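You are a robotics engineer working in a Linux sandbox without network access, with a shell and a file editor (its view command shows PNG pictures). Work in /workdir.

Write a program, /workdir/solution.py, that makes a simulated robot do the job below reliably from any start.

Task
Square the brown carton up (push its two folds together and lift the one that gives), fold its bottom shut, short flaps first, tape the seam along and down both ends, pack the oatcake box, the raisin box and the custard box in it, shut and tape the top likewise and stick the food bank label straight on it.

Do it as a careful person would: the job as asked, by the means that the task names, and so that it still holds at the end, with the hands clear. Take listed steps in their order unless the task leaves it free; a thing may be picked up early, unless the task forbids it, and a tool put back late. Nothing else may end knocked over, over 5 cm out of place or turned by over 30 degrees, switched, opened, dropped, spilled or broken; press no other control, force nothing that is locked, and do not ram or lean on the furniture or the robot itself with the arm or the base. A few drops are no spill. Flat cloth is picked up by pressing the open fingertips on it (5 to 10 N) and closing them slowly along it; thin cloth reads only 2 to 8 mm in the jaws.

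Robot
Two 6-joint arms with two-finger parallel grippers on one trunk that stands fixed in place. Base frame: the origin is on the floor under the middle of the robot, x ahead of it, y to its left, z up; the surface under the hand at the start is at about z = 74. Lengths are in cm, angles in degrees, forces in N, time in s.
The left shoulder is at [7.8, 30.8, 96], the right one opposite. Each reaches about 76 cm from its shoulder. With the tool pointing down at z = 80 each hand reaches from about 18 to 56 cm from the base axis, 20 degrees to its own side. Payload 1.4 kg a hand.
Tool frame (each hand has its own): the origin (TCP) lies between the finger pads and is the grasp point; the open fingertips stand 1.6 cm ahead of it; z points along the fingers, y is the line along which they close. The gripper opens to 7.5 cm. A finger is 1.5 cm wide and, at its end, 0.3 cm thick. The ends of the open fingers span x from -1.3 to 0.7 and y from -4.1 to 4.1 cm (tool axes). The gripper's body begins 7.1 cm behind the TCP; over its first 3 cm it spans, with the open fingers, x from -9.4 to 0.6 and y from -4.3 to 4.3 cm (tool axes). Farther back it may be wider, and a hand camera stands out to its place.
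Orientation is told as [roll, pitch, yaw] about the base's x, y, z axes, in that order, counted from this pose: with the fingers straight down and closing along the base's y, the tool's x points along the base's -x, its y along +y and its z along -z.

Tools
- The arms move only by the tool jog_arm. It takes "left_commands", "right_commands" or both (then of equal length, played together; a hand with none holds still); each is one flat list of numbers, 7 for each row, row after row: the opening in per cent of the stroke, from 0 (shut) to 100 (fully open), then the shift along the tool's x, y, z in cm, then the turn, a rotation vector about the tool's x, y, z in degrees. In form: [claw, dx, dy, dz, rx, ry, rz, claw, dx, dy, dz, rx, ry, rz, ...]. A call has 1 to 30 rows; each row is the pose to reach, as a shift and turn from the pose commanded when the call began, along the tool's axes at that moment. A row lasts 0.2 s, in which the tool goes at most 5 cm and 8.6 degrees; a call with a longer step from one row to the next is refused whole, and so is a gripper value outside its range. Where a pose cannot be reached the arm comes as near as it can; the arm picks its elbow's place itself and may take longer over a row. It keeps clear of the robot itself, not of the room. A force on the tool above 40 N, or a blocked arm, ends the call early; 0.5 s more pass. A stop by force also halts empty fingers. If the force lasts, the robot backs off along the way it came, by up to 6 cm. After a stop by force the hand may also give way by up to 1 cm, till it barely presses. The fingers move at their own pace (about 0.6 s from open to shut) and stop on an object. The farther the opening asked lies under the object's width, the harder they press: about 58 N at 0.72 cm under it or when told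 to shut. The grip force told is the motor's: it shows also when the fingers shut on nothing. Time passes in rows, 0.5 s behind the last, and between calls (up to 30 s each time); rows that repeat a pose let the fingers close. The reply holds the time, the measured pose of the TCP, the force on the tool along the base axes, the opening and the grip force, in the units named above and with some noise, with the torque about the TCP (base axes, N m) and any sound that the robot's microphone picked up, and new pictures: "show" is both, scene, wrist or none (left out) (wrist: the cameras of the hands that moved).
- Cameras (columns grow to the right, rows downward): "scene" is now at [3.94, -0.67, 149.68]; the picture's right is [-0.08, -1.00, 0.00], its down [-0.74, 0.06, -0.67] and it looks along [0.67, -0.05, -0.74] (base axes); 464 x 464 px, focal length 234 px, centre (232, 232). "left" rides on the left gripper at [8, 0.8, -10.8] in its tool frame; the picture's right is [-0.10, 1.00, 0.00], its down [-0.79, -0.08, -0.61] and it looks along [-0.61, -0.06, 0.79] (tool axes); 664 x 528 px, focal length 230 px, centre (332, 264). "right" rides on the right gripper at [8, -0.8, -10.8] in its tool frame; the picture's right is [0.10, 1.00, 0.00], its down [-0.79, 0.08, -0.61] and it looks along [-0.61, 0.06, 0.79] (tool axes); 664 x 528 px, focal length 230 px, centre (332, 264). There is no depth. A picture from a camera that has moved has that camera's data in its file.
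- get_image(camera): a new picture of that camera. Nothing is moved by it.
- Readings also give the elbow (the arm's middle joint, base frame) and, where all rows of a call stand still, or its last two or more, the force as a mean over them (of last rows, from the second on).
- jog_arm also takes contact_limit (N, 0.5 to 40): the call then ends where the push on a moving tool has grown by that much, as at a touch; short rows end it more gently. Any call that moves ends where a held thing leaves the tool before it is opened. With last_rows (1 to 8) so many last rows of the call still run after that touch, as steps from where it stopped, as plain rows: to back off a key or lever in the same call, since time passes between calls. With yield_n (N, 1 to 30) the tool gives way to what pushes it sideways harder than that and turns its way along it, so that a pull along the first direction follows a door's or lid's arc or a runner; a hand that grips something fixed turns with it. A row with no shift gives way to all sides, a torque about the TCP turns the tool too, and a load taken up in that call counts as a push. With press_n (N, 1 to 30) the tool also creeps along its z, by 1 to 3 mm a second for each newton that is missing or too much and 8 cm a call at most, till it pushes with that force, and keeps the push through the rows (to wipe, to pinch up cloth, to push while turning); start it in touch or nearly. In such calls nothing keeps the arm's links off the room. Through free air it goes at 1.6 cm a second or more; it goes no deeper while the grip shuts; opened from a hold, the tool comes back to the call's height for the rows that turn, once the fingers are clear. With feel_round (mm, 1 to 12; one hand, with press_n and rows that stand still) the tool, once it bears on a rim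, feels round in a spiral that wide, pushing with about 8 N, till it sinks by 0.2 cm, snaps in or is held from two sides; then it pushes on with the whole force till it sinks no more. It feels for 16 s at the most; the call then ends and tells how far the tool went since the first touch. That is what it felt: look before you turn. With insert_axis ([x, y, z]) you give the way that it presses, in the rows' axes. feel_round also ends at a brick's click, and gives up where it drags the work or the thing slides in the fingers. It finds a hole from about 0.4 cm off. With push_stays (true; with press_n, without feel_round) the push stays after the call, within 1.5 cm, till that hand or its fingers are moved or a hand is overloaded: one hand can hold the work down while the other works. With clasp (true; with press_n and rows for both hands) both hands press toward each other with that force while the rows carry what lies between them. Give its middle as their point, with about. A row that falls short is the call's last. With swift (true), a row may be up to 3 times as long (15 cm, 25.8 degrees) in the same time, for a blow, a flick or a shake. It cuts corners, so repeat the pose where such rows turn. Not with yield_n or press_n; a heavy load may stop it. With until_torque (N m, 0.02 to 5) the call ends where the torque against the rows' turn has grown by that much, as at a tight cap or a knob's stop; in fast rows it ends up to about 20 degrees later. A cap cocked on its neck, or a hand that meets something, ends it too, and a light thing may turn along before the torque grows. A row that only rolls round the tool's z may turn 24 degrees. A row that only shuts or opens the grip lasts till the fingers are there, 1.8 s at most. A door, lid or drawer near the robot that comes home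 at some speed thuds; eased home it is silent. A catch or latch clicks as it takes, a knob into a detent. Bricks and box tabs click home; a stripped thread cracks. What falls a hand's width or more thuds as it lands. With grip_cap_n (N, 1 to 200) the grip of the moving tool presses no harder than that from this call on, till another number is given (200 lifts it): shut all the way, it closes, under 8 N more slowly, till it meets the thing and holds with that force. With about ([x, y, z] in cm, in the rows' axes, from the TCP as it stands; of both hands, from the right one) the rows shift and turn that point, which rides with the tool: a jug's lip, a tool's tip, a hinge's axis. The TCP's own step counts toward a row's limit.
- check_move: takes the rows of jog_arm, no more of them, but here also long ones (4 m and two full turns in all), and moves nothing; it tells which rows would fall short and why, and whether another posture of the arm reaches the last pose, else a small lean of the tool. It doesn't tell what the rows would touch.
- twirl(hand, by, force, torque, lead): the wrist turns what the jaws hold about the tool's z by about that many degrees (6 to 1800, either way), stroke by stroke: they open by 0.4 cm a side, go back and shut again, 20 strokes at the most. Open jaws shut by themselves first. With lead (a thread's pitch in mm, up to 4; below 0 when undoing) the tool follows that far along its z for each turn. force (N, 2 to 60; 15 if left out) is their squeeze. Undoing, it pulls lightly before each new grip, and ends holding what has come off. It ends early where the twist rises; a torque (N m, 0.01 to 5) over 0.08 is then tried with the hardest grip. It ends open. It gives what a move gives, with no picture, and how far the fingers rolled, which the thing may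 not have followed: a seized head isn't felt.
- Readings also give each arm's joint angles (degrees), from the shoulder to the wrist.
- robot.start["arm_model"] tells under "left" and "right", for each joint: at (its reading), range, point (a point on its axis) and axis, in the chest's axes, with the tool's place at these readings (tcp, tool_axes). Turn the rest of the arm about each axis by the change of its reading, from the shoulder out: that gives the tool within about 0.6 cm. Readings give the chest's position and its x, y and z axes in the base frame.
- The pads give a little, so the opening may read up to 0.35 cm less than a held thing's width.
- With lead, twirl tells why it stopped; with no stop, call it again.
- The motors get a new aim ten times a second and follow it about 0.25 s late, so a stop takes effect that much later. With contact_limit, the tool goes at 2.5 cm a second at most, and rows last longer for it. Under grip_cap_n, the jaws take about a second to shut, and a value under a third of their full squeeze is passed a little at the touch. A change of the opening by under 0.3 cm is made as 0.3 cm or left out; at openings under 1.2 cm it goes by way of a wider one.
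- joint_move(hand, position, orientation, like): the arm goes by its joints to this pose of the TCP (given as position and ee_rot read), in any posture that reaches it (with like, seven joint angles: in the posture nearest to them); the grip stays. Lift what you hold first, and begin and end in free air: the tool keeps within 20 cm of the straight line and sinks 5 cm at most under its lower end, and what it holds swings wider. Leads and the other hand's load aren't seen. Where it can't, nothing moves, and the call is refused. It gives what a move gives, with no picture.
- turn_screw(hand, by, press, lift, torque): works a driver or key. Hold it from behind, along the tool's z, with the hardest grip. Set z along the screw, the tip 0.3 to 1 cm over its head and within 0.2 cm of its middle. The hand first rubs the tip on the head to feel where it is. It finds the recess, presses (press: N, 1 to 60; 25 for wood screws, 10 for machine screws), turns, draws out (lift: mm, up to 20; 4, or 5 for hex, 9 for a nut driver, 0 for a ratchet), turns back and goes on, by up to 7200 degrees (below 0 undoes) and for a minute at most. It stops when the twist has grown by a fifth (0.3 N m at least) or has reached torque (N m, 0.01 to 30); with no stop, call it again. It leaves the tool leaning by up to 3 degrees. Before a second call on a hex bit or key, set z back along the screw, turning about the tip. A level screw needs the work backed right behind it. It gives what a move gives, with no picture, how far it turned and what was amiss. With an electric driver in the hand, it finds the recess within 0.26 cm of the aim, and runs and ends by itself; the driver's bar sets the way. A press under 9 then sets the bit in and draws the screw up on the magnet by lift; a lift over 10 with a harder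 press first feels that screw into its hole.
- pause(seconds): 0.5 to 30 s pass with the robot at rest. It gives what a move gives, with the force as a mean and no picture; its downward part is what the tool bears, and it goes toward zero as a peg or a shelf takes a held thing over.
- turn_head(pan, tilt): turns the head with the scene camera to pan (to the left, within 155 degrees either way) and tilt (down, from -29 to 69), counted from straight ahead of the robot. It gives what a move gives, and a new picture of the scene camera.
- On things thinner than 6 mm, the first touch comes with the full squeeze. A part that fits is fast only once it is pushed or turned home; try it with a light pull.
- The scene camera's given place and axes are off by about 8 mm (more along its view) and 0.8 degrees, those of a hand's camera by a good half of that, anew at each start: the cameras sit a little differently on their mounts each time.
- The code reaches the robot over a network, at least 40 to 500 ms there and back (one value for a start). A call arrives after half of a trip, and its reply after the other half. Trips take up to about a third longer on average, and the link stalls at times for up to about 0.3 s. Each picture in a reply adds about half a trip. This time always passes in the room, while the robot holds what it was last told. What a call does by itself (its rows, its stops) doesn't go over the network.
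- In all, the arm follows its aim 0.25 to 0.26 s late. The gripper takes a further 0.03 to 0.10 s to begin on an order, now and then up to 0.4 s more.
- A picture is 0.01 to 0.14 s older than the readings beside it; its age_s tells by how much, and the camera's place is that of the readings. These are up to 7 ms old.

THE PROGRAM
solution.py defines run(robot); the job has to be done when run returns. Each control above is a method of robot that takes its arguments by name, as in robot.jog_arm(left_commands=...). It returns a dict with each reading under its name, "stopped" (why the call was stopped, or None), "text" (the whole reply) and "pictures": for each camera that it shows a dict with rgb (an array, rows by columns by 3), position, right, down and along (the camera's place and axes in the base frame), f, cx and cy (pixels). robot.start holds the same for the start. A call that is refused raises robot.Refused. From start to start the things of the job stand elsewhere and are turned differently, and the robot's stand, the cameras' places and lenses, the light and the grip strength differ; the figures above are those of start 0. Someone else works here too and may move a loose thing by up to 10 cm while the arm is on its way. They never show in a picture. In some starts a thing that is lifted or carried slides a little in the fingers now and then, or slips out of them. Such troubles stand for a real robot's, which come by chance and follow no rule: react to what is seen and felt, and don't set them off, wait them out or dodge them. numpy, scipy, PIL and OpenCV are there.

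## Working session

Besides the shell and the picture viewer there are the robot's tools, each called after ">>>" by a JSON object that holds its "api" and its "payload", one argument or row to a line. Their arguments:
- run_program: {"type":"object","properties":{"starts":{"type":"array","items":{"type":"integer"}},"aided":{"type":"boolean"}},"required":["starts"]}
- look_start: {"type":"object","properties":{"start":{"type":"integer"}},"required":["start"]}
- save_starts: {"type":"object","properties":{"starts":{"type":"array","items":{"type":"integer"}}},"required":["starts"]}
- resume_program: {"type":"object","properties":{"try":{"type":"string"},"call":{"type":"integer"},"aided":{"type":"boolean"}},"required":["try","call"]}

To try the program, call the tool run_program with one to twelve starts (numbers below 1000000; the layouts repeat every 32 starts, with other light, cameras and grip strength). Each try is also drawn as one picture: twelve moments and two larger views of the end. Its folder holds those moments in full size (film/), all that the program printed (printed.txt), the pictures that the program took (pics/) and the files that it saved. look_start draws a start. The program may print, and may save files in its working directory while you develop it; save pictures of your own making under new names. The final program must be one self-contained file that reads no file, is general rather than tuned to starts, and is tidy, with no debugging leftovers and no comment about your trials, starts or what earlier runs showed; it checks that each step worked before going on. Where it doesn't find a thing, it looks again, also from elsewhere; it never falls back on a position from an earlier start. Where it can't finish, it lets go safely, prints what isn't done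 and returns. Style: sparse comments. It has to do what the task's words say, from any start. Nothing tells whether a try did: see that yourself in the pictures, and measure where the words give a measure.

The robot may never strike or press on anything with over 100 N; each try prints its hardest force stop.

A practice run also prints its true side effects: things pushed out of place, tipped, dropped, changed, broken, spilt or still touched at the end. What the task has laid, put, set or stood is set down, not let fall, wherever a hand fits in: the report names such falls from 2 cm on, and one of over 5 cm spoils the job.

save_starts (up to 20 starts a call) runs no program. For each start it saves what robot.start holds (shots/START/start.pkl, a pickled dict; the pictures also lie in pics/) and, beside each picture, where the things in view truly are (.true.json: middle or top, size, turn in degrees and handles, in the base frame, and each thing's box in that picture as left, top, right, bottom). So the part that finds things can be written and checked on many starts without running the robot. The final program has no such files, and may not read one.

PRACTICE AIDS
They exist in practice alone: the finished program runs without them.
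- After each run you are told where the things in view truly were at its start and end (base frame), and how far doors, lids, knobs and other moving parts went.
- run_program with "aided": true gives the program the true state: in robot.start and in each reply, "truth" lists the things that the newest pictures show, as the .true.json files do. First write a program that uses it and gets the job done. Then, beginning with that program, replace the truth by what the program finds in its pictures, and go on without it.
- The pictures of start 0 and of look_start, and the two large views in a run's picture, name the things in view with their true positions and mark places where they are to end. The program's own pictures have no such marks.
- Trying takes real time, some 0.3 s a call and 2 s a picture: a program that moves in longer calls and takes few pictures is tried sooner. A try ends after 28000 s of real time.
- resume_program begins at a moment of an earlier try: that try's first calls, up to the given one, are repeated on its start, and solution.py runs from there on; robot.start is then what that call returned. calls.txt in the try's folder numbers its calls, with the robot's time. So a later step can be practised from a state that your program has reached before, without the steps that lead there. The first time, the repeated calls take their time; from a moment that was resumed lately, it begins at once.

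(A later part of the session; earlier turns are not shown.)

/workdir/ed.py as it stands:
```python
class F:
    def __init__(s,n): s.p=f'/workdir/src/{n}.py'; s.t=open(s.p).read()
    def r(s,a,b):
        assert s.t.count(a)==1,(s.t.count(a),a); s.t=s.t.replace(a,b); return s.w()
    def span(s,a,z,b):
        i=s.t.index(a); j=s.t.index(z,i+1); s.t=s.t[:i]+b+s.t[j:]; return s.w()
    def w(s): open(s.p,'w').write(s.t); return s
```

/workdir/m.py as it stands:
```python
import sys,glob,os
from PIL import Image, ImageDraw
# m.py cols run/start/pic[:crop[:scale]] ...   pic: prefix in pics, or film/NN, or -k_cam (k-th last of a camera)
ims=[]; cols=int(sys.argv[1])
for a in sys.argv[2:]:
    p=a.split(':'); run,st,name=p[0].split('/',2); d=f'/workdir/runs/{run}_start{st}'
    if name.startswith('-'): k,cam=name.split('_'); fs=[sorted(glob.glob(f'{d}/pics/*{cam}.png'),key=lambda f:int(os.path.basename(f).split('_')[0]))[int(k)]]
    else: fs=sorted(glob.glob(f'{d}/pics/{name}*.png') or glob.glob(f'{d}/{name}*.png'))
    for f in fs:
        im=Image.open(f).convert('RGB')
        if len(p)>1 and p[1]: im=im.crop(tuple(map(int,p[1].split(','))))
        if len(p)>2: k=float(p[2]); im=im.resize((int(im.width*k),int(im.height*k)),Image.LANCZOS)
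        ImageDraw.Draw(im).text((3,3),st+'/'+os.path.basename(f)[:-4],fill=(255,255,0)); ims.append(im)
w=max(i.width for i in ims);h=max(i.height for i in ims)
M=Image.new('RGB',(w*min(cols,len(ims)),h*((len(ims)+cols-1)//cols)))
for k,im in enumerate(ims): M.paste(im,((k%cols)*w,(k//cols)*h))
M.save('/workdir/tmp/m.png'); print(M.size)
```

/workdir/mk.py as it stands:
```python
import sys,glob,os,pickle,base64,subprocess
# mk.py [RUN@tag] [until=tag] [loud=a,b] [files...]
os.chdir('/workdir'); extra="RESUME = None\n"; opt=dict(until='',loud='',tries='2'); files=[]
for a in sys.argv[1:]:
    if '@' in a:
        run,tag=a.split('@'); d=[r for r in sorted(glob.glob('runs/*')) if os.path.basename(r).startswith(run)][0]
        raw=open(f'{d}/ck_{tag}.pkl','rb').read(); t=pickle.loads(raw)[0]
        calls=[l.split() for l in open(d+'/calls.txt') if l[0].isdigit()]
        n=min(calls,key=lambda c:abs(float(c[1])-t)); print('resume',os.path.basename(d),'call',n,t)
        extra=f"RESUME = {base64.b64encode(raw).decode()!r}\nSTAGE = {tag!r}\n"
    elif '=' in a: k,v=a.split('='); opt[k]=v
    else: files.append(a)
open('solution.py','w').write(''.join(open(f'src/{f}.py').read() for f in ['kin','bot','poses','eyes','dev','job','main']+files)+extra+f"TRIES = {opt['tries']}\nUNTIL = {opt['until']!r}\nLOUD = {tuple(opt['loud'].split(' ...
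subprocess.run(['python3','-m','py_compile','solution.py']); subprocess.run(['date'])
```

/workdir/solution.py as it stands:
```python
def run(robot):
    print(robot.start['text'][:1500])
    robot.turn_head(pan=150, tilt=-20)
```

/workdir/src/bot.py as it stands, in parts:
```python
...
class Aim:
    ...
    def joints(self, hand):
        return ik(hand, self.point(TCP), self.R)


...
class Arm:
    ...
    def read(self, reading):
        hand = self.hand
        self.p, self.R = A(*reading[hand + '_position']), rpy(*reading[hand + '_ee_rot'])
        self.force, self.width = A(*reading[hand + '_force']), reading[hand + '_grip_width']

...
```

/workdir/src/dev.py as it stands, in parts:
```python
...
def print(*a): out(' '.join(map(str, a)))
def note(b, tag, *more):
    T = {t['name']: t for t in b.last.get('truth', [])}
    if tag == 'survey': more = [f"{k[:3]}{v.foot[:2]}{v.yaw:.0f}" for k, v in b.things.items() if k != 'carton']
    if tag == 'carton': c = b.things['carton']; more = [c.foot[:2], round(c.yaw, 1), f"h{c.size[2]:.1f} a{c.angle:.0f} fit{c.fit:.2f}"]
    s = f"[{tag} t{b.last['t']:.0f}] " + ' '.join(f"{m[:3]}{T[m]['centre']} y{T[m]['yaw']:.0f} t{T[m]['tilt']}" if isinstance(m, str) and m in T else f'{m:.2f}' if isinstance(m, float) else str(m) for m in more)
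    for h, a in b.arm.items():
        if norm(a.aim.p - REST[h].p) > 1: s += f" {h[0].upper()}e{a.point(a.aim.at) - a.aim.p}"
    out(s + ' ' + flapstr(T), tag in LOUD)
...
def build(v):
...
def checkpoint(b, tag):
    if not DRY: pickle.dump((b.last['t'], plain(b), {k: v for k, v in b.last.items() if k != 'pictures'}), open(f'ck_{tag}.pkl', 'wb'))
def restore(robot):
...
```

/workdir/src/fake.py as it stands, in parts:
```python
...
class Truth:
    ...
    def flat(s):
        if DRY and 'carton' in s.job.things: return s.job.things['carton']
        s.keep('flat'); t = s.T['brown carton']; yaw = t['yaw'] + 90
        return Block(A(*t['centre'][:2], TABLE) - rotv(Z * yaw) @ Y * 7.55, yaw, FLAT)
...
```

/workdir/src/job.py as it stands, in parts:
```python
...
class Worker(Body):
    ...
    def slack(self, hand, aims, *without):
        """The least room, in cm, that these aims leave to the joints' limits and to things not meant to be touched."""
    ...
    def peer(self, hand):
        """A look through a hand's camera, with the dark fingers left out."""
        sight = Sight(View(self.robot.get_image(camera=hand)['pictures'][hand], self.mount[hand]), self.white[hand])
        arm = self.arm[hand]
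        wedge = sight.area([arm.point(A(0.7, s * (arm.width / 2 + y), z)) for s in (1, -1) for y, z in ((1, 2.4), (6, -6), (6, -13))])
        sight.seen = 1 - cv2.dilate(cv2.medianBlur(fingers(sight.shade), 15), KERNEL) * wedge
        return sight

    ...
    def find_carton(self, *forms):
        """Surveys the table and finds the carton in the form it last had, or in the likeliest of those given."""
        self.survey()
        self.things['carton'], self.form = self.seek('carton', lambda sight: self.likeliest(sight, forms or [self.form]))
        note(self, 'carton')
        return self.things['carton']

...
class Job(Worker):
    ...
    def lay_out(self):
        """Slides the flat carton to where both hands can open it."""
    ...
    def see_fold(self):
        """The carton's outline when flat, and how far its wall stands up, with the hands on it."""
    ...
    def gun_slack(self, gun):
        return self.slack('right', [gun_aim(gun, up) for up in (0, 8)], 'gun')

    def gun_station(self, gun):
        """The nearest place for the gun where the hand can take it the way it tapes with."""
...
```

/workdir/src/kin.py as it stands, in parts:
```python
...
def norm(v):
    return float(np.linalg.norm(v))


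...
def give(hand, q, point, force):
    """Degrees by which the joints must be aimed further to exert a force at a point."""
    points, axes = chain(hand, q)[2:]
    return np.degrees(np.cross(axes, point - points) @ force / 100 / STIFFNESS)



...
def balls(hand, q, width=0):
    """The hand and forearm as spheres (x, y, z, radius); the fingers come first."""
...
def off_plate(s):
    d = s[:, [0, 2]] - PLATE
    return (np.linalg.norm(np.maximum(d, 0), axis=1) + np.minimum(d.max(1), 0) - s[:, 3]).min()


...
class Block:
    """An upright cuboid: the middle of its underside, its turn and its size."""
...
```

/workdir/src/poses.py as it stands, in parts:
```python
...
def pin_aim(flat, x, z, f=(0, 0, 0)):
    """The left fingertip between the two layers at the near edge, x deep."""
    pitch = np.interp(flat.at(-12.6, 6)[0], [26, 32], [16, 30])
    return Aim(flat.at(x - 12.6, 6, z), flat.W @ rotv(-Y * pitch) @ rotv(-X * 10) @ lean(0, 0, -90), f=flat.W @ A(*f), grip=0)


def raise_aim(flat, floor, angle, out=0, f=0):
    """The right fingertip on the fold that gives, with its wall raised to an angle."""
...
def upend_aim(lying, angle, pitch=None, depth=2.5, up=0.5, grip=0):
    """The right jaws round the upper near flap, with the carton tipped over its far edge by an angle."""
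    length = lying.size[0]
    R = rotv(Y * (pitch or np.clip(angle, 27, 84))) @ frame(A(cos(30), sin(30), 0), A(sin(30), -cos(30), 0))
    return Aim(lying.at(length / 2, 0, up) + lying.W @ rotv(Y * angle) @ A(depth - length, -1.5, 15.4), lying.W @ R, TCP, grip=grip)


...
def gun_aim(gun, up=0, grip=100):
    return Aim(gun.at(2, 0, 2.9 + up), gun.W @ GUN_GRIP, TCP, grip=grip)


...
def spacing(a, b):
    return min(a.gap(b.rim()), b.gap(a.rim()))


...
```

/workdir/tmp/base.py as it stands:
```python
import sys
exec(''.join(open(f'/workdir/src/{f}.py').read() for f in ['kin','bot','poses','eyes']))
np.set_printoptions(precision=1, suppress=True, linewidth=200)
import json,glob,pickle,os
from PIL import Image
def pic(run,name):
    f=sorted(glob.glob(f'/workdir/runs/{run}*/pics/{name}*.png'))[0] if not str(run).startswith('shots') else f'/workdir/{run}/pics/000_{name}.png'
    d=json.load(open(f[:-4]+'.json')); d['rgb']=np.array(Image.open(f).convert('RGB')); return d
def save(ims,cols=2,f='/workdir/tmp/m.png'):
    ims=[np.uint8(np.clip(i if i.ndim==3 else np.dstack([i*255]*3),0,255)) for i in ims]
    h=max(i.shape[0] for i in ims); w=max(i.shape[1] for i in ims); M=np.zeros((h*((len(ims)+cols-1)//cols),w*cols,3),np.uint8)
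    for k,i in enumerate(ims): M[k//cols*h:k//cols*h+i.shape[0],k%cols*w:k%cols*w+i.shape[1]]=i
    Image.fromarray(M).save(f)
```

```bash
cd /workdir && python3 - <<'E'
from ed import F
F('kin').r("[16, 175]","[28, 175]").r("    c = (r * r + v * v - UPPER ** 2 - FORE ** 2) / (2 * UPPER * FORE)\n    elbow = np.arccos(np.clip(c, -1, 1))\n","    elbow = np.arccos(np.clip((r * r + v * v - UPPER ** 2 - FORE ** 2) / (2 * UPPER * FORE), -1, 1))\n").r("return q, min((q - LIMITS[:, 0]).min(), (LIMITS[:, 1] - q).min()) + min(0, (1 - c) * 200)","return q, min(*(q - LIMITS[:, 0]), *(LIMITS[:, 1] - q), 3 * (UPPER + FORE - 0.4 - np.hypot(r, v)))")
F('job').r("place = gun if self.gun_slack(gun) > 3 else self.gun_station(gun)","place = seen if self.gun_slack(gun) > 2 else self.gun_station(gun)").r("self.go(right=gun_aim(gun, 10, 0), step=2)","self.go(right=gun_aim(seen, 10, 0), step=2)")
E
grep -vE "^\[unmoved" runs/089_start2/full.txt | cut -c1-230
```

```text
[survey t4] oat[26.6 6.2]82 rai[37.2 6.1]72 cus[48.3 11.4]74 gun[34.4 -52.9]10 fee[60.5 -0.1]0 
[carton t4] [36.8 -20.1] 0.00 h1.3 a0 fit1.00 
== begin 4.5
[survey t4] oat[26.7 6.2]83 rai[37.2 6.1]72 cus[48.3 11.4]75 gun[34.4 -52.9]10 fee[60.4 -0.1]1 
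[carton t4] [36.8 -20.1] 0.00 h1.3 a0 fit1.00 
[box t18] cus[48.3, 11.4, 76.1] y-107 t0 5.45 Le[0.1 0. 0.1] lw=2
[survey t29] oat[26.6 6.2]82 rai[37.1 6.1]74 gun[34.4 -52.8]10 fee[60.5 -0.1]0 cus[27.1 45.1]-3 
[carton t29] [36.8 -20.1] 0.00 h1.3 a0 fit1.00 
[box t41] oat[26.6, 6.2, 76.0] y-99 t0 5.54 Le[-0.2 0.2 -0.1] lw=2
[survey t52] rai[37.2 6.1]74 gun[34.4 -52.9]10 fee[60.6 -0.1]0 cus[27.1 45.3]-3 oat[28.3 37.2]-2 
[carton t52] [36.9 -20.1] 0.00 h1.3 a0 fit1.00 
[box t62] rai[37.2, 6.3, 75.8] y72 t0 5.35 Le[0. -0. -0.2] lw=2
[survey t74] gun[34.4 -52.9]10 fee[60.6 -0.1]0 cus[27.1 45.3]-2 oat[28.2 37. ]-3 rai[40.4 46. ]-4 
[carton t74] [36.8 -20.1] 0.00 h1.3 a0 fit1.00 
== clear 73.7
[survey t74] gun[34.4 -52.8]10 fee[60.5 -0.1]-0 cus[27.2 45.3]-3 oat[28.2 37.1]-2 rai[40.3 45.9]-4 
[carton t74] [36.9 -20.1] 0.00 h1.3 a0 fit1.00 
[feeder t88] foo[59.5, -0.2, 81.8] y-88 t0 0.00 5.80 Le[1.1 -1.6 4.4] lw=2
[feeder t89] foo[59.9, -0.3, 81.8] y-88 t0 0.11 8.60 Le[1.5 -1.6 4.5] lw=2
[feeder t90] foo[60.6, -0.2, 81.8] y-88 t0 0.56 11.40 Le[1.9 -1.5 4.7] lw=2
[feeder t91] foo[61.4, -0.3, 81.8] y-87 t0 1.40 12.20 Le[1.9 -1.5 4.7] lw=2
  ! t96 stopped in row 10 (left hand): the held thing left the tool; the commanded pose is now the measured one
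make_room: an arm was stopped on its way
[survey t102] gun[34.4 -52.9]10 fee[55.9 3. ]-24 cus[27.2 45.3]-3 oat[28.2 37. ]-3 rai[40.4 45.9]-3 
[carton t102] [36.9 -20.2] 0.40 h1.3 a0 fit1.00 
== room 102.1
[survey t102] gun[34.4 -52.8]10 fee[55.9 3.1]-24 cus[27.2 45.3]-3 oat[28.2 37. ]-3 rai[40.4 45.9]-3 
[carton t102] [36.8 -20.1] 0.00 h1.3 a0 fit1.00 
[lay t102] [36. -12. 74.] 10 -2.87 -4.00 
[survey t121] gun[34.4 -52.9]10 fee[55.9 3. ]-24 cus[27.2 45.3]-3 oat[28.3 37. ]-3 rai[40.4 46. ]-4 
[carton t121] [36.2 -13. ] 9.70 h1.3 a10 fit1.00 
[lay t121] [36. -12. 74.] 10 -2.87 -11.30 
[survey t138] gun[34.4 -52.8]10 fee[55.9 3.1]-24 cus[27.2 45.3]-3 oat[28.2 37. ]-3 rai[40.3 45.9]-5 
[carton t138] [36.2 -12.3] 9.80 h1.3 a10 fit1.00 
[lay t138] [36. -12. 74.] 10 -2.87 -10.03 
[survey t154] gun[34.4 -52.8]10 fee[55.9 3.1]-24 cus[27.2 45.3]-2 oat[28.3 37. ]-3 rai[40.3 45.9]-5 
[carton t154] [36.1 -12.1] 10.10 h1.3 a10 fit0.99 
  ! t159 left hand out of reach, approached as far as the arm can: row 20 (row 20: the arm would meet the robot's body; short by 1.7 cm and 2.0 degrees)
square_up: an arm was stopped on its way
[survey t168] gun[34.4 -52.8]10 fee[55.9 3. ]-24 cus[27.2 45.3]-3 oat[28.3 37. ]-3 rai[40.5 46. ]-5 
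[carton t168] [36. -12.2] 10.10 h1.3 a10 fit1.00 
[lay t168] [36. -12. 74.] 10 -2.87 -10.20 
[survey t184] gun[34.4 -52.9]10 fee[55.9 3. ]-23 cus[27.2 45.3]-3 oat[28.2 37. ]-3 rai[40.3 46. ]-4 
[carton t184] [36. -11.8] 10.10 h1.3 a10 fit1.00 
[lay t184] [36. -12. 74.] 10 -2.87 -2.85 
  ! t192 left hand out of reach, approached as far as the arm can: row 20 (row 20: the arm would meet the robot's body; short by 1.3 cm and 2.0 degrees)
square_up: an arm was stopped on its way
[survey t201] gun[34.4 -52.9]10 fee[55.9 3.1]-24 cus[27.2 45.3]-2 oat[28.2 37. ]-3 rai[40.3 45.9]-4 
[carton t201] [36. -11.8] 10.10 h1.3 a10 fit1.00 
[lay t201] [36. -12. 74.] 10 -2.87 -2.87 
  ! t209 left hand out of reach, approached as far as the arm can: row 20 (row 20: the arm would meet the robot's body; short by 1.6 cm and 2.0 degrees)
square_up: an arm was stopped on its way
TROUBLE square an arm was stopped on its way 213.0
END square 213.0
```

```bash
cd /workdir && python3 m.py 4 089/2/film/0:120,0,520,400:0.8 089/2/film/10:120,0,520,400:0.8
```

```text
(1280, 960)
```

View /workdir/tmp/m.png

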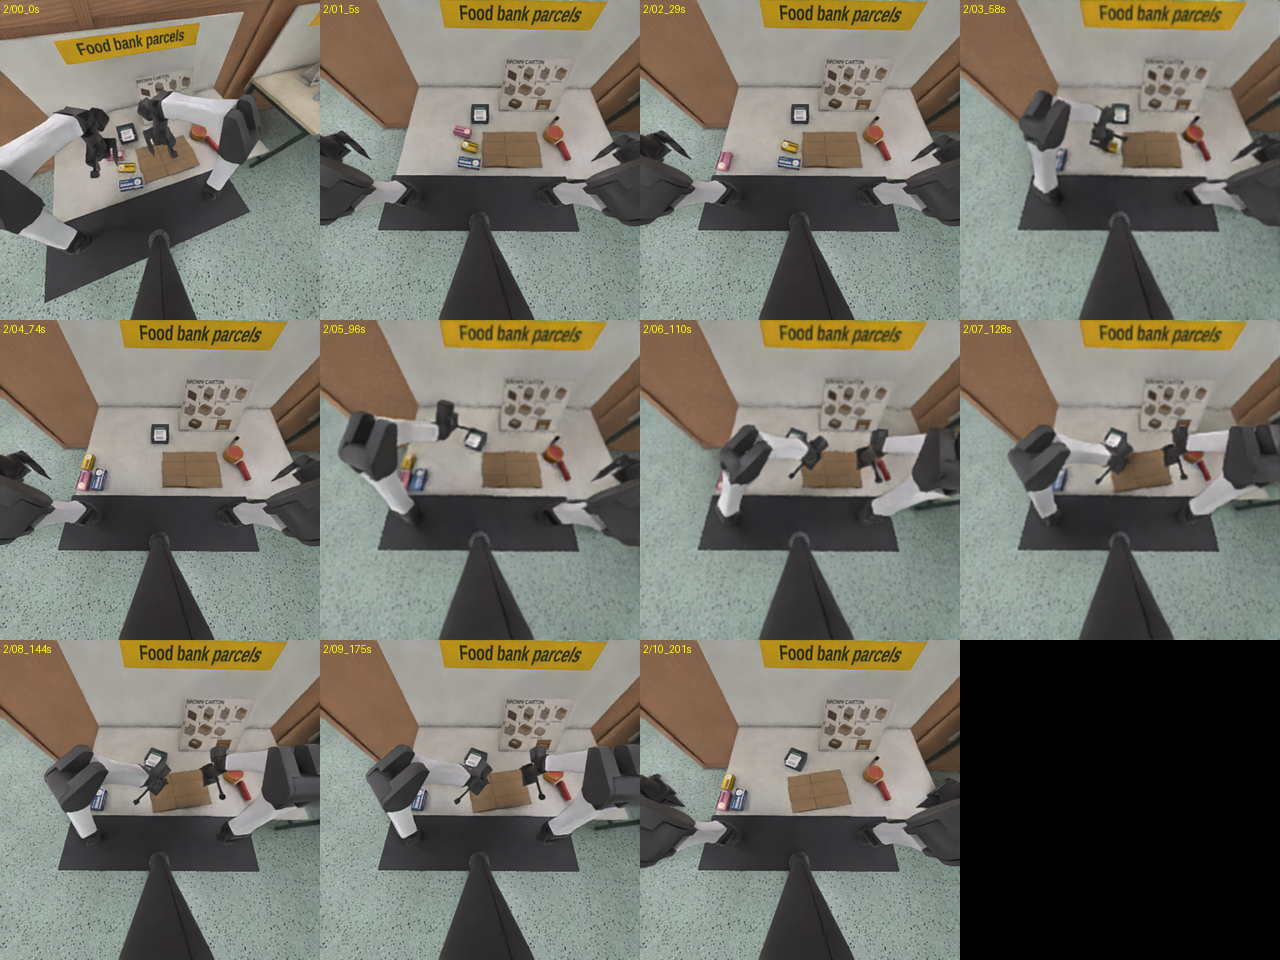

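```bash
cd /workdir && for s in 17 8; do echo "--- $s"; grep -vE "^\[unmoved" runs/089_start$s/full.txt | sed -E 's/(oat|rai|cus)\[[^]]*\]-?[0-9]+ //g' | cut -c1-190 | awk '/== clear/{f=1} f'; done
```

```text
--- 17
== clear 80.2
[survey t80] gun[33.7 -59.7]12 fee[55.9 -7.8]3 
[carton t80] [32.6 -20.5] 1.90 h1.3 a2 fit0.99 
[feeder t92] foo[54.4, -7.9, 81.6] y-88 t0 0.00 5.80 Re[0.8 -0.1 0.9] lw=2
[feeder t93] foo[54.4, -7.9, 81.6] y-88 t0 0.05 8.60 Re[0.8 -0.1 1. ] lw=2
[feeder t94] foo[54.4, -7.9, 81.6] y-88 t0 0.13 11.40 Re[0.7 -0.1 0.9] lw=2
[feeder t95] foo[54.4, -7.9, 81.6] y-88 t0 0.18 14.20 Re[0.8 -0.2 1. ] lw=2
[feeder t96] foo[55.0, -7.9, 81.8] y-88 t0 0.27 17.00 Re[1.4 -0.2 1.6] lw=2
[feeder t97] foo[56.3, -7.9, 82.0] y-88 t0 0.94 17.80 Re[1.9 -0.1 2.5] lw=2
[feeder t98] foo[57.9, -7.8, 82.2] y-88 t0 2.16 18.60 Re[2.2 0. 3. ] lw=2
[survey t108] gun[33.6 -59.7]12 fee[59.9 -7.7]3 
[carton t108] [32.6 -20.5] 1.90 h1.3 a2 fit0.99 
== room 108.5
[survey t108] gun[33.7 -59.7]12 fee[59.9 -7.8]2 
[carton t108] [32.7 -20.7] 0.80 h1.3 a1 fit0.99 
[lay t108] [39. -14. 74.] 0 0.31 -3.98 
[survey t128] gun[33.6 -59.6]11 fee[59.8 -7.8]2 
[carton t128] [38.6 -14.5] -0.40 h1.3 a-0 fit1.00 
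[lay t128] [39. -14. 74.] 0 0.31 0.09 
  ! t141 left hand out of reach, approached as far as the arm can: row 4 (row 4: the arm would meet the robot's body; short by 0.7 cm and 2.0 degrees)
square_up: an arm was stopped
  ! t142 left hand out of reach, approached as far as the arm can: row 2 (row 2: the arm would meet the robot's body; short by 1.4 cm and 1.0 degrees)
[survey t150] gun[33.6 -59.7]12 fee[59.7 -7.7]3 
[carton t150] [36.6 -5.7] -36.70 h1.3 a-37 fit0.98 
[lay t150] [39. -14. 74.] 0 0.31 -5.24 
  ! t159 right hand out of reach, approached as far as the arm can: row 3 (row 3: the arm would meet the robot's body; short by 1.3 cm and 0.0 degrees)
square_up: an arm was stopped
[survey t168] gun[33.6 -59.7]12 fee[59.8 -7.7]3 
[carton t168] [36.6 -5.4] -34.10 h1.3 a-34 fit0.98 
[lay t168] [39. -14. 74.] 0 0.31 -4.91 
  ! t177 right hand out of reach, approached as far as the arm can: row 3 (row 3: the arm would meet the robot's body; short by 1.5 cm and 0.0 degrees)
square_up: an arm was stopped
TROUBLE square an arm was stopped 181.4
END square 181.4
--- 8
== clear 96.8
[survey t97] gun[33.5 -41.3]11 fee[62.3 8.7]15 
[carton t97] [41.8 -10.9] 31.10 h1.3 a31 fit0.99 
[feeder t107] foo[61.0, 8.4, 82.1] y-76 t0 0.00 5.80 Re[1.3 -0.1 1.3] lw=2
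[feeder t108] foo[61.0, 8.4, 82.1] y-76 t0 0.06 8.60 Re[1.3 -0.1 1.4] lw=2
[feeder t109] foo[61.0, 8.4, 82.1] y-76 t0 0.14 11.40 Re[1.3 0. 1.5] lw=2
[feeder t110] foo[61.0, 8.4, 82.1] y-76 t0 0.25 14.20 Re[1.2 -0.1 1.5] lw=2
[feeder t110] foo[61.7, 8.5, 82.3] y-76 t0 0.29 17.00 Re[1.9 0.3 2.4] lw=2
[feeder t112] foo[62.8, 8.9, 82.4] y-77 t0 1.01 17.80 Re[2.3 -0.1 2.8] lw=2
[survey t121] gun[33.5 -41.3]11 fee[64.2 9.2]12 
[carton t121] [41.8 -10.9] 30.80 h1.3 a31 fit0.99 
== room 120.9
[survey t121] gun[33.5 -41.3]11 fee[64.2 9.2]12 
[carton t121] [41.8 -10.9] 30.80 h1.3 a31 fit0.99 
[lay t121] [41. -4. 74.] -5 0.79 -3.69 
[survey t140] gun[33.6 -41.3]11 fee[64.1 9.1]13 
[carton t140] [41.8 -5.1] -11.20 h1.3 a-11 fit0.99 
[lay t140] [40. -6. 74.] 0 0.72 -4.00 
[survey t156] gun[33.6 -41.3]11 fee[64.1 9.2]12 
[carton t156] [40.6 -5.5] 0.00 h1.3 a0 fit0.99 
[lay t156] [41. -4. 74.] -5 0.74 0.46 
[pin t174] 0.28 Le[-0.4 0.2 -0.2] Re[-0.  0.1 1. ] lw=2
[carton t176] [41.2 -5.8] -1.50 h1.3 a-2 fit0.99 Le[-0.5 0.3 -0.3] Re[-0.  0.1 1. ] lw=2
[bent t188] 132 Le[-0.4 0.3 -0.3] Re[0.  1.2 -0.3] lw=2
[carton t199] [41.2 -5.7] -2.20 h1.3 a-2 fit0.99 Le[-0.4 0.3 -0.3] Re[-0. -0.1 -0.2] lw=2
[survey t209] gun[33.5 -41.3]11 fee[64.2 9.1]12 
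[carton t209] [41.3 -5.7] -1.50 h1.3 a-2 fit0.99 
square_up: the carton is not square
[survey t209] gun[33.6 -41.3]11 fee[64.2 9.2]12 
[carton t209] [41.3 -5.7] -1.50 h1.3 a-2 fit0.99 
[lay t209] [41. -4. 74.] -5 0.79 0.62 
[pin t227] 0.22 Le[-0.4 0.2 -0.2] Re[-0.1 -0.  1. ] lw=2
[carton t229] [41.9 -6. ] -3.40 h1.3 a-3 fit0.98 Le[-0.4 0.3 -0.3] Re[-0.1 -0.  1. ] lw=2
[bent t241] 132 Le[-0.3 0.3 -0.3] Re[-0.2 1.1 -0.2] lw=2
[carton t252] [41.9 -5.9] -3.10 h1.3 a-3 fit0.98 Le[-0.3 0.3 -0.3] Re[-0.1 -0.1 -0.2] lw=2
[survey t262] gun[33.5 -41.3]11 fee[64.2 9.2]12 
[carton t262] [42. -5.8] -3.00 h1.3 a-3 fit0.99 
square_up: the carton is not square
[survey t262] gun[33.6 -41.3]11 fee[64.1 9.2]13 
[carton t262] [42. -5.8] -3.00 h1.3 a-3 fit0.99 
[lay t262] [40. -6. 74.] 0 0.71 0.27 
[pin t280] 0.21 Le[-0.4 0.1 -0.2] Re[-0.1 0.  1. ] lw=2
[carton t282] [42.5 -6. ] -4.90 h1.3 a-5 fit0.98 Le[-0.4 0.2 -0.3] Re[-0.1 0.  1. ] lw=2
  ! t291 stopped in row 8 (left hand): the force on the tool passed its limit at 51 N (the readings are from after the stop); the commanded pose is now the measured one
square_up: an arm was stopped
TROUBLE square an arm was stopped 295.1
END square 295.1
```

```bash
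cd /workdir && cat > tmp/jb.py <<'E'
exec(open('/workdir/tmp/base.py').read())
os.chdir('/workdir/tmp')
exec(open('/workdir/src/dev.py').read()); exec(open('/workdir/src/job.py').read()); print=_print
def load(run,tag):
    d=glob.glob(f'/workdir/runs/{run}')[0]
    b=object.__new__(Job); t,s,last=pickle.load(open(f'{d}/ck_{tag}.pkl','rb')); vars(b).update(vars(build(s))); b.last=last
    b.left,b.right=b.arm['left'],b.arm['right']; return b
E
cat > tmp/a.py <<'E'
exec(open('/workdir/tmp/jb.py').read())
for run,fl in (('089_start17',(38.6,-14.5,-.4)),('089_start8',(40.6,-5.5,0))):
    b=load(run,'room'); flat=Block((*fl[:2],TABLE),fl[2],FLAT); print(run,b.edge,b.side)
    swept = Block(flat.at(0, 6), flat.yaw, (25.2, 49.4, 15))
    print({n[:3]:round(spacing(k,swept),1) for n,k in b.things.items() if n!='carton'}, flat.at(-14, 6)[0] - b.edge)
    for x,z,f in ((-1.6,-.8,(0,0,0)),(-1.6,0,(0,0,-11)),(1,.35,(0,0,-11)),(1,.35,(3,0,-22))):
        a=pin_aim(flat,x,z,f); q,m=a.joints('left'); g=give('left',q,a.p,a.f); s=balls('left',q+g)
        d = s[:, [0, 2]] - PLATE; dd=(np.linalg.norm(np.maximum(d, 0), axis=1) + np.minimum(d.max(1), 0) - s[:, 3])
        print('pin',q,g,round(m),round(off_plate(balls('left',q)),1),round(dd.min(),1),dd.argmin(),s[dd.argmin()])
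    tube = Block(flat.at(0, 7.6), flat.yaw, TUBE)
    print([round(b.slack('right',[raise_aim(flat,.2,a,o)],'carton'),1) for a,o in ((0, 2.5), (45, 0), (90, 0), (140, 0))],[round(b.slack('right',[upend_aim(tube, 0, *more, grip=100)],'carton'),1) for more in ((45, -2.5), (27, 2.5, 0))])
E
python3 tmp/a.py; awk '$2>128 && $2<143' runs/089_start17/calls.txt | tr '\n' ';'; ls runs/089_start8/pics/*scene.png | tail -22 | xargs -n1 basename | tr '\n' ' '
```

```text
089_start17 19.6 44.95
{'gun': np.float64(15.6), 'fee': np.float64(1.2), 'cus': np.float64(20.9), 'oat': np.float64(12.8), 'rai': np.float64(17.4)} 5.0422287319122425
pin [ 71.4  44.9  99.6  20.6 101.6 -21.9] [0. 0. 0. 0. 0. 0.] 40 1.3 1.3 18 [ 18.9 -14.5  82.2   1.6]
pin [ 71.4  43.8  99.4  21.9 101.6 -21.9] [ 0.   3.2  1.7  1.6 -3.2  0.8] 40 1.3 0.1 18 [ 17.7 -12.5  79.9   1.6]
pin [ 68.1  44.8  96.5  23.1 100.8 -25.2] [ 0.   3.3  1.8  1.8 -3.2  0.8] 37 3.9 2.5 18 [ 20.1 -12.5  80.1   1.6]
pin [ 68.1  44.8  96.5  23.1 100.8 -25.2] [-0.8  6.4  3.3  2.  -3.6  0.8] 37 3.9 2.3 22 [21.5 -7.  86.6  3.2]
[np.float64(1.1), np.float64(5.8), np.float64(12.4), np.float64(9.1)] [np.float64(1.4), np.float64(2.1)]
089_start8 23.1 60.2
{'gun': np.float64(6.4), 'fee': np.float64(2.7), 'oat': np.float64(28.1), 'cus': np.float64(14.0), 'rai': np.float64(15.3)} 3.5
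pin [ 65.7  33.3 124.5   4.1 104.2 -28.4] [0. 0. 0. 0. 0. 0.] 51 2.1 2.1 22 [19.8 -0.6 90.6  3.2]
pin [ 65.7  31.8 124.3   5.8 104.2 -28.4] [ 0.   2.6  1.5  2.5 -3.9  1. ] 51 2.6 0.9 22 [19.3  0.6 89.4  3.2]
pin [ 61.8  32.7 121.4   6.8 103.  -32.2] [ 0.   2.7  1.6  2.8 -3.8  1. ] 54 4.8 3.1 22 [21.8  0.6 89.6  3.2]
pin [ 61.8  32.7 121.4   6.8 103.  -32.2] [-0.6  5.3  2.8  3.7 -5.1  1.2] 54 4.8 2.5 22 [21.6  1.7 87.9  3.2]
[np.float64(0.4), np.float64(6.8), np.float64(11.5), np.float64(6.6)] [np.float64(2.3), np.float64(4.5)]
73 128.4 s jog_arm;74 128.6 s get_image;75 137.4 s jog_arm;76 137.5 s get_image;77 139.9 s jog_arm;78 141.3 s jog_arm;79 142.4 s jog_arm;080_scene.png 081_scene.png 097_scene.png 098_scene.png 101_scene.png 107_scene.png 109_scene.png 115_scene.png 117_scene.png 127_scene.png 135_scene.png 140_scene.png 141_scene.png 143_scene.png 151_scene.png 158_scene.png 163_scene.png 164_scene.png 166_scene.png 174_scene.png 180_scene.png 181_scene.png 
```

```bash
cd /workdir && grep -E "pin|bent|lay|carton t1[0-9][0-9]" runs/089_start{0,13,21}/full.txt | cut -c10-150; python3 - <<'E'
from ed import F
F('job').r("""        self.go(right=[raise_aim(flat, floor + 0.3, angle, out) for out in (2, -1)], step=0.6)
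""","""        self.go(right=[raise_aim(flat, floor + 0.3, angle, out) for out in (2, -1)], step=0.6)
        note(self, 'under')
""")
E
cat > src/x1.py <<'E'

def run(robot):
    self = b = restore(robot)
    self.find_carton(); self.lay_out(); flat = self.things['carton']
    floor = self.pin(flat); print('floor', floor)
    flat, angle = self.see_fold(); b.peer('right'); checkpoint(b, 'pinned')
    for out in (2, 0.5, -1):
        self.go(right=raise_aim(flat, floor + 0.3, angle, out), step=0.6); b.peer('right'); note(b, 'x', out, 'brown carton')
    for a in (0, 3, 10, 20, 30):
        self.go(right=raise_aim(flat, floor, a, 0, 6), step=1.2); b.peer('right'); note(b, 'x', a, 'brown carton')
    robot.turn_head(pan=150, tilt=-20)
E
python3 mk.py 089_start8@room loud=x,pin,lay x1
```

```text
start0/full.txt:[lay t83] [48. -22. 74.] 0 1.65 1.11 
start0/full.txt:[pin t101] 0.29 Le[-0.3 0. -0.2] Re[0.2 -0.1 0.7] lw=2
start0/full.txt:[carton t103] [47.3 -25.5] -0.80 h1.3 a-1 fit0.99 Le[-0.4 0.2 -0.5] Re[0.2 -0.1 0.7] lw=2
start0/full.txt:[bent t114] 132 Le[-0.3 0.2 -0.5] Re[0.1 1.1 -0.1] lw=134
start0/full.txt:[carton t126] [47.8 -18.9] -3.40 h15.8 a95 fit0.97 Le[-0.3 0.2 -0.5] Re[-0.2 -0.1 -0.5] 
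start0/full.txt:[carton t140] [47.6 -17.7] -3.00 h15.8 a91 fit0.99 
start0/full.txt:[carton t140] [47.7 -17.7] -3.00 h15.8 a91 fit0.99 
start0/full.txt:[pinched t153] 0.31 Re[0.1 -0.1 -0.2] bbf=-7 ftf=4 lw=89
start0/full.txt:[carton t172] [41.9 -1.1] 0.00 h25.2 a0 fit0.99 
start0/full.txt:[carton t172] [41.9 -1.1] 0.10 h25.2 a0 fit0.99 
start13/full.txt:[lay t86] [45. -16. 74.] 5 1.52 -15.98 
start13/full.txt:[carton t109] [44.3 -17. ] 5.30 h1.3 a5 fit0.99 
start13/full.txt:[lay t109] [45. -16. 74.] 5 1.42 1.28 
start13/full.txt:[pin t134] -0.06 Le[-0.6 -0.1 -0.5] Re[0. 0. 0.8] lw=2
start13/full.txt:[pin t144] 0.95 Le[-0.1 -0.3 0.5] Re[0. 0. 0.8] lw=2
start13/full.txt:[pin t156] 0.16 Le[-0.4 -0.1 -0.3] Re[0. 0. 0.8] lw=2
start13/full.txt:[carton t157] [45.9 -17.5] 1.50 h1.3 a2 fit0.98 Le[-0.4 0.1 -0.5] Re[0.1 0. 0.8] lw=2
start13/full.txt:[bent t171] 132 Le[-0.4 0.1 -0.5] Re[-0.4 1.1 -0.2] lw=134
start13/full.txt:[carton t183] [46. -9.7] 1.50 h15.8 a90 fit0.99 Le[-0.4 0.1 -0.5] Re[0.1 -0.1 -0.5] 
start13/full.txt:[carton t196] [45.8 -10. ] 0.40 h15.8 a92 fit0.99 
start13/full.txt:[carton t196] [45.8 -9.9] 0.40 h15.8 a91 fit0.98 
start13/full.txt:[pinched t212] 0.30 Re[-0.1 -0.2 -0.3] bbf=-5 ftf=3 lw=89
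start21/full.txt:[lay t98] [49. -10. 74.] 0 1.79 -4.55 
start21/full.txt:[carton t116] [49. -10.7] -2.20 h1.3 a-2 fit0.99 
start21/full.txt:[lay t116] [49. -10. 74.] 0 1.86 0.89 
start21/full.txt:[pin t132] 0.20 Le[-0.6 0.1 -0.3] Re[-0.2 0.1 1.1] lw=2
start21/full.txt:[carton t133] [49.3 -10.8] -3.00 h1.3 a-3 fit0.99 Le[-0.7 0.2 -0.5] Re[-0.2 0.1 1.1] lw=2
start21/full.txt:[bent t146] 132 Le[-0.7 0.3 -0.5] Re[-0.1 1.2 -0.1] lw=134
start21/full.txt:[carton t158] [49.9 -3.7] -2.60 h15.8 a92 fit0.98 Le[-0.7 0.3 -0.5] Re[0.3 -0.2 -0.4] lw=89
start21/full.txt:[carton t170] [50.3 -3.2] -3.70 h15.8 a89 fit0.99 
start21/full.txt:[carton t170] [50.4 -3.2] -3.40 h15.8 a89 fit0.99 
start21/full.txt:[pinched t185] 0.31 Re[0. -0.1 -0.1] bbf=-8 ftf=4 lw=87
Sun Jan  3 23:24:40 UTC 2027
resume 089_start8 call ['79', '120.9', 's', 'jog_arm'] 120.9
```

>>> {"api": "resume_program", "payload": {
  "try": "089_start8",
  "call": 79,
  "aided": true
}}

```text
start 8: the program ran to its end; ended at 190 s after 46 calls; force stops 0; side effects: wj carton front bottom is still touched; wj carton right bottom is still touched; picture: runs/091_start8/film.png
truly, at the start (base frame, cm): brown carton middle [38.0, -4.2, 74.2], turned -60.0 degrees; oatcake box middle [31.1, 27.0, 76.0], turned -86.0 degrees; brown carton inside top [34.1, -6.4, 81.8], turned -60.0 degrees; raisin box middle [40.2, 18.2, 75.8], turned -109.0 degrees; custard box middle [51.5, 26.8, 76.1], turned 120.0 degrees; food bank label middle [60.9, 8.3, 81.5], turned -76.0 degrees; brown carton left bottom flap middle [28.9, -5.5, 74.8], turned to 0.0 degrees (shut 90.0, open 0.0); brown carton front bottom flap middle [30.3, -8.7, 74.2], turned to 0.0 degrees (shut 90.0, open 0.0); brown carton left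 wall middle [36.2, -1.2, 74.8], turned to 2.0 degrees (shut 90.0, open 0.0); brown carton left top flap middle [43.5, 3.1, 74.8], turned to 0.0 degrees (shut 90.0, open 0.0); brown carton front top flap middle [45.6, 0.3, 74.2], turned to 0.0 degrees (shut 90.0, open 0.0); brown carton back bottom flap middle [37.9, -21.6, 75.1], turned to 0.0 degrees (shut 90.0, open 0.0); brown carton back wall middle [45.6, -17.1, 75.1], turned to 178.0 degrees (shut 90.0, open 0.0); brown carton back top flap middle [53.2, -12.6, 75.1], turned to 0.0 degrees (shut 90.0, open 0.0); label feeder middle [63.4, 9.0, 77.7], turned -76.0 degrees; red tape gun middle [42.3, -37.7, 76.9], turned 11.0 degrees
truly, at the end (base frame, cm): brown carton middle [42.9, 3.4, 74.2], turned -97.0 degrees; oatcake box middle [32.1, 55.5, 76.0], turned -1.0 degrees; brown carton inside top [38.5, 3.9, 81.9], turned -97.0 degrees; raisin box middle [36.4, 44.9, 75.8], turned -90.0 degrees; custard box middle [27.4, 44.3, 76.1], turned 90.0 degrees; food bank label middle [62.6, 8.8, 81.5], turned -77.0 degrees; brown carton front bottom flap middle [34.1, 4.4, 74.2], turned to -0.0 degrees (shut 90.0, open 0.0); brown carton left bottom flap middle [35.0, 8.8, 78.0], turned to 0.3 degrees (shut 90.0, open 0.0); brown carton right bottom flap middle [32.4, -13.2, 77.8], turned to 2.3 degrees (shut 90.0, open 0.0); brown carton back bottom flap middle [32.5, -8.8, 81.5], turned to -0.7 degrees (shut 90.0, open 0.0); brown carton left wall middle [43.4, 7.8, 78.0], turned to 27.5 degrees (shut 90.0, open 0.0); brown carton back wall middle [41.3, -9.8, 81.5], turned to 152.5 degrees (shut 90.0, open 0.0); brown carton front top flap middle [51.7, 2.3, 74.2], turned to 0.2 degrees (shut 90.0, open 0.0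); brown carton left top flap middle [51.8, 6.8, 78.0], turned to 0.0 degrees (shut 90.0, open 0.0); brown carton back top flap middle [50.1, -10.9, 81.5], turned to 0.0 degrees (shut 90.0, open 0.0); red tape gun middle [42.3, -37.7, 76.9], turned 11.0 degrees
truly, parts that move: brown carton left bottom flap turns from 90 (shut) to 0 (open) degrees: 0 at the start, 0 to 0.3 on the way, 0.3 at the end; brown carton front bottom flap turns from 90 (shut) to 0 (open) degrees: 0 at the start, -0.4 to 0.1 on the way, -0 at the end; brown carton left wall turns from 90 (shut) to 0 (open) degrees: 2 at the start, 2 to 27.5 on the way, 27.5 at the end; brown carton left top flap turns from 90 (shut) to 0 (open) degrees: 0 at the start, 0 to 0 on the way, 0 at the end; brown carton front top flap turns from 90 (shut) to 0 (open) degrees: 0 at the start, 0 to 0.2 on the way, 0.2 at the end; brown carton back bottom flap turns from 90 (shut) to 0 (open) degrees: 0 at the start, -0.7 to 0 on the way, -0.7 at the end; brown carton back wall turns from 90 (shut) to 0 (open) degrees: 178 at the start, 152.5 to 178 on the way, 152.5 at the end; brown carton back top flap turns from 90 (shut) to 0 (open) degrees: 0 at the start, 0 to 0 on the way, 0 at the end
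[lay t121] [41. -4. 74.] -5 0.73 -3.65 
[lay t139] [41. -4. 74.] -5 0.72 -4.00 
[lay t156] [41. -4. 74.] -5 0.73 0.72 
[pin t175] 0.22 Le[-0.4 0.1 -0.2] Re[-0.1 0.1 0.9] lw=2
floor 0.335122426270857
[x t178] 2 bro[42.9, 3.4, 74.2] y-97 t0 Le[-0.5 0.2 -0.3] Re[-0.3 0.1 -0.1] lw=2
[x t179] 0.50 bro[42.9, 3.4, 74.2] y-97 t0 Le[-0.5 0.2 -0.3] Re[-0.2 0.1 -0.2] lw=2
[x t181] -1 bro[42.9, 3.4, 74.2] y-97 t0 Le[-0.5 0.2 -0.3] Re[-0.2 -0.1 -0.2] lw=2
[x t182] 0 bro[42.9, 3.4, 74.2] y-97 t0 Le[-0.5 0.2 -0.3] Re[-0.1 0.8 0.6] lw=4
[x t183] 3 bro[42.9, 3.4, 74.2] y-97 t0 Le[-0.5 0.2 -0.3] Re[-0.4 1.  0.4] lw=6
[x t184] 10 bro[42.9, 3.4, 74.2] y-97 t0 Le[-0.5 0.2 -0.3] Re[-0.5 0.8 0.3] lw=11
[x t185] 20 bro[42.9, 3.4, 74.2] y-97 t0 Le[-0.5 0.2 -0.3] Re[-0.5 0.4 0. ] lw=18 rbf=2
[x t187] 30 bro[42.9, 3.4, 74.2] y-97 t0 Le[-0.5 0.2 -0.3] Re[-0.5 0.2 -0. ] lw=28 rbf=2
```

```bash
cd /workdir && python3 m.py 3 091/8/-9_right:182,100,482,400:1.4 091/8/-8_right:182,100,482,400:1.4 091/8/-7_right:182,100,482,400:1.4 091/8/-6_right:182,100,482,400:1.4 091/8/-5_right:182,100,482,400:1.4 091/8/-2_right:182,100,482,400:1.4
```

```text
(1260, 840)
```

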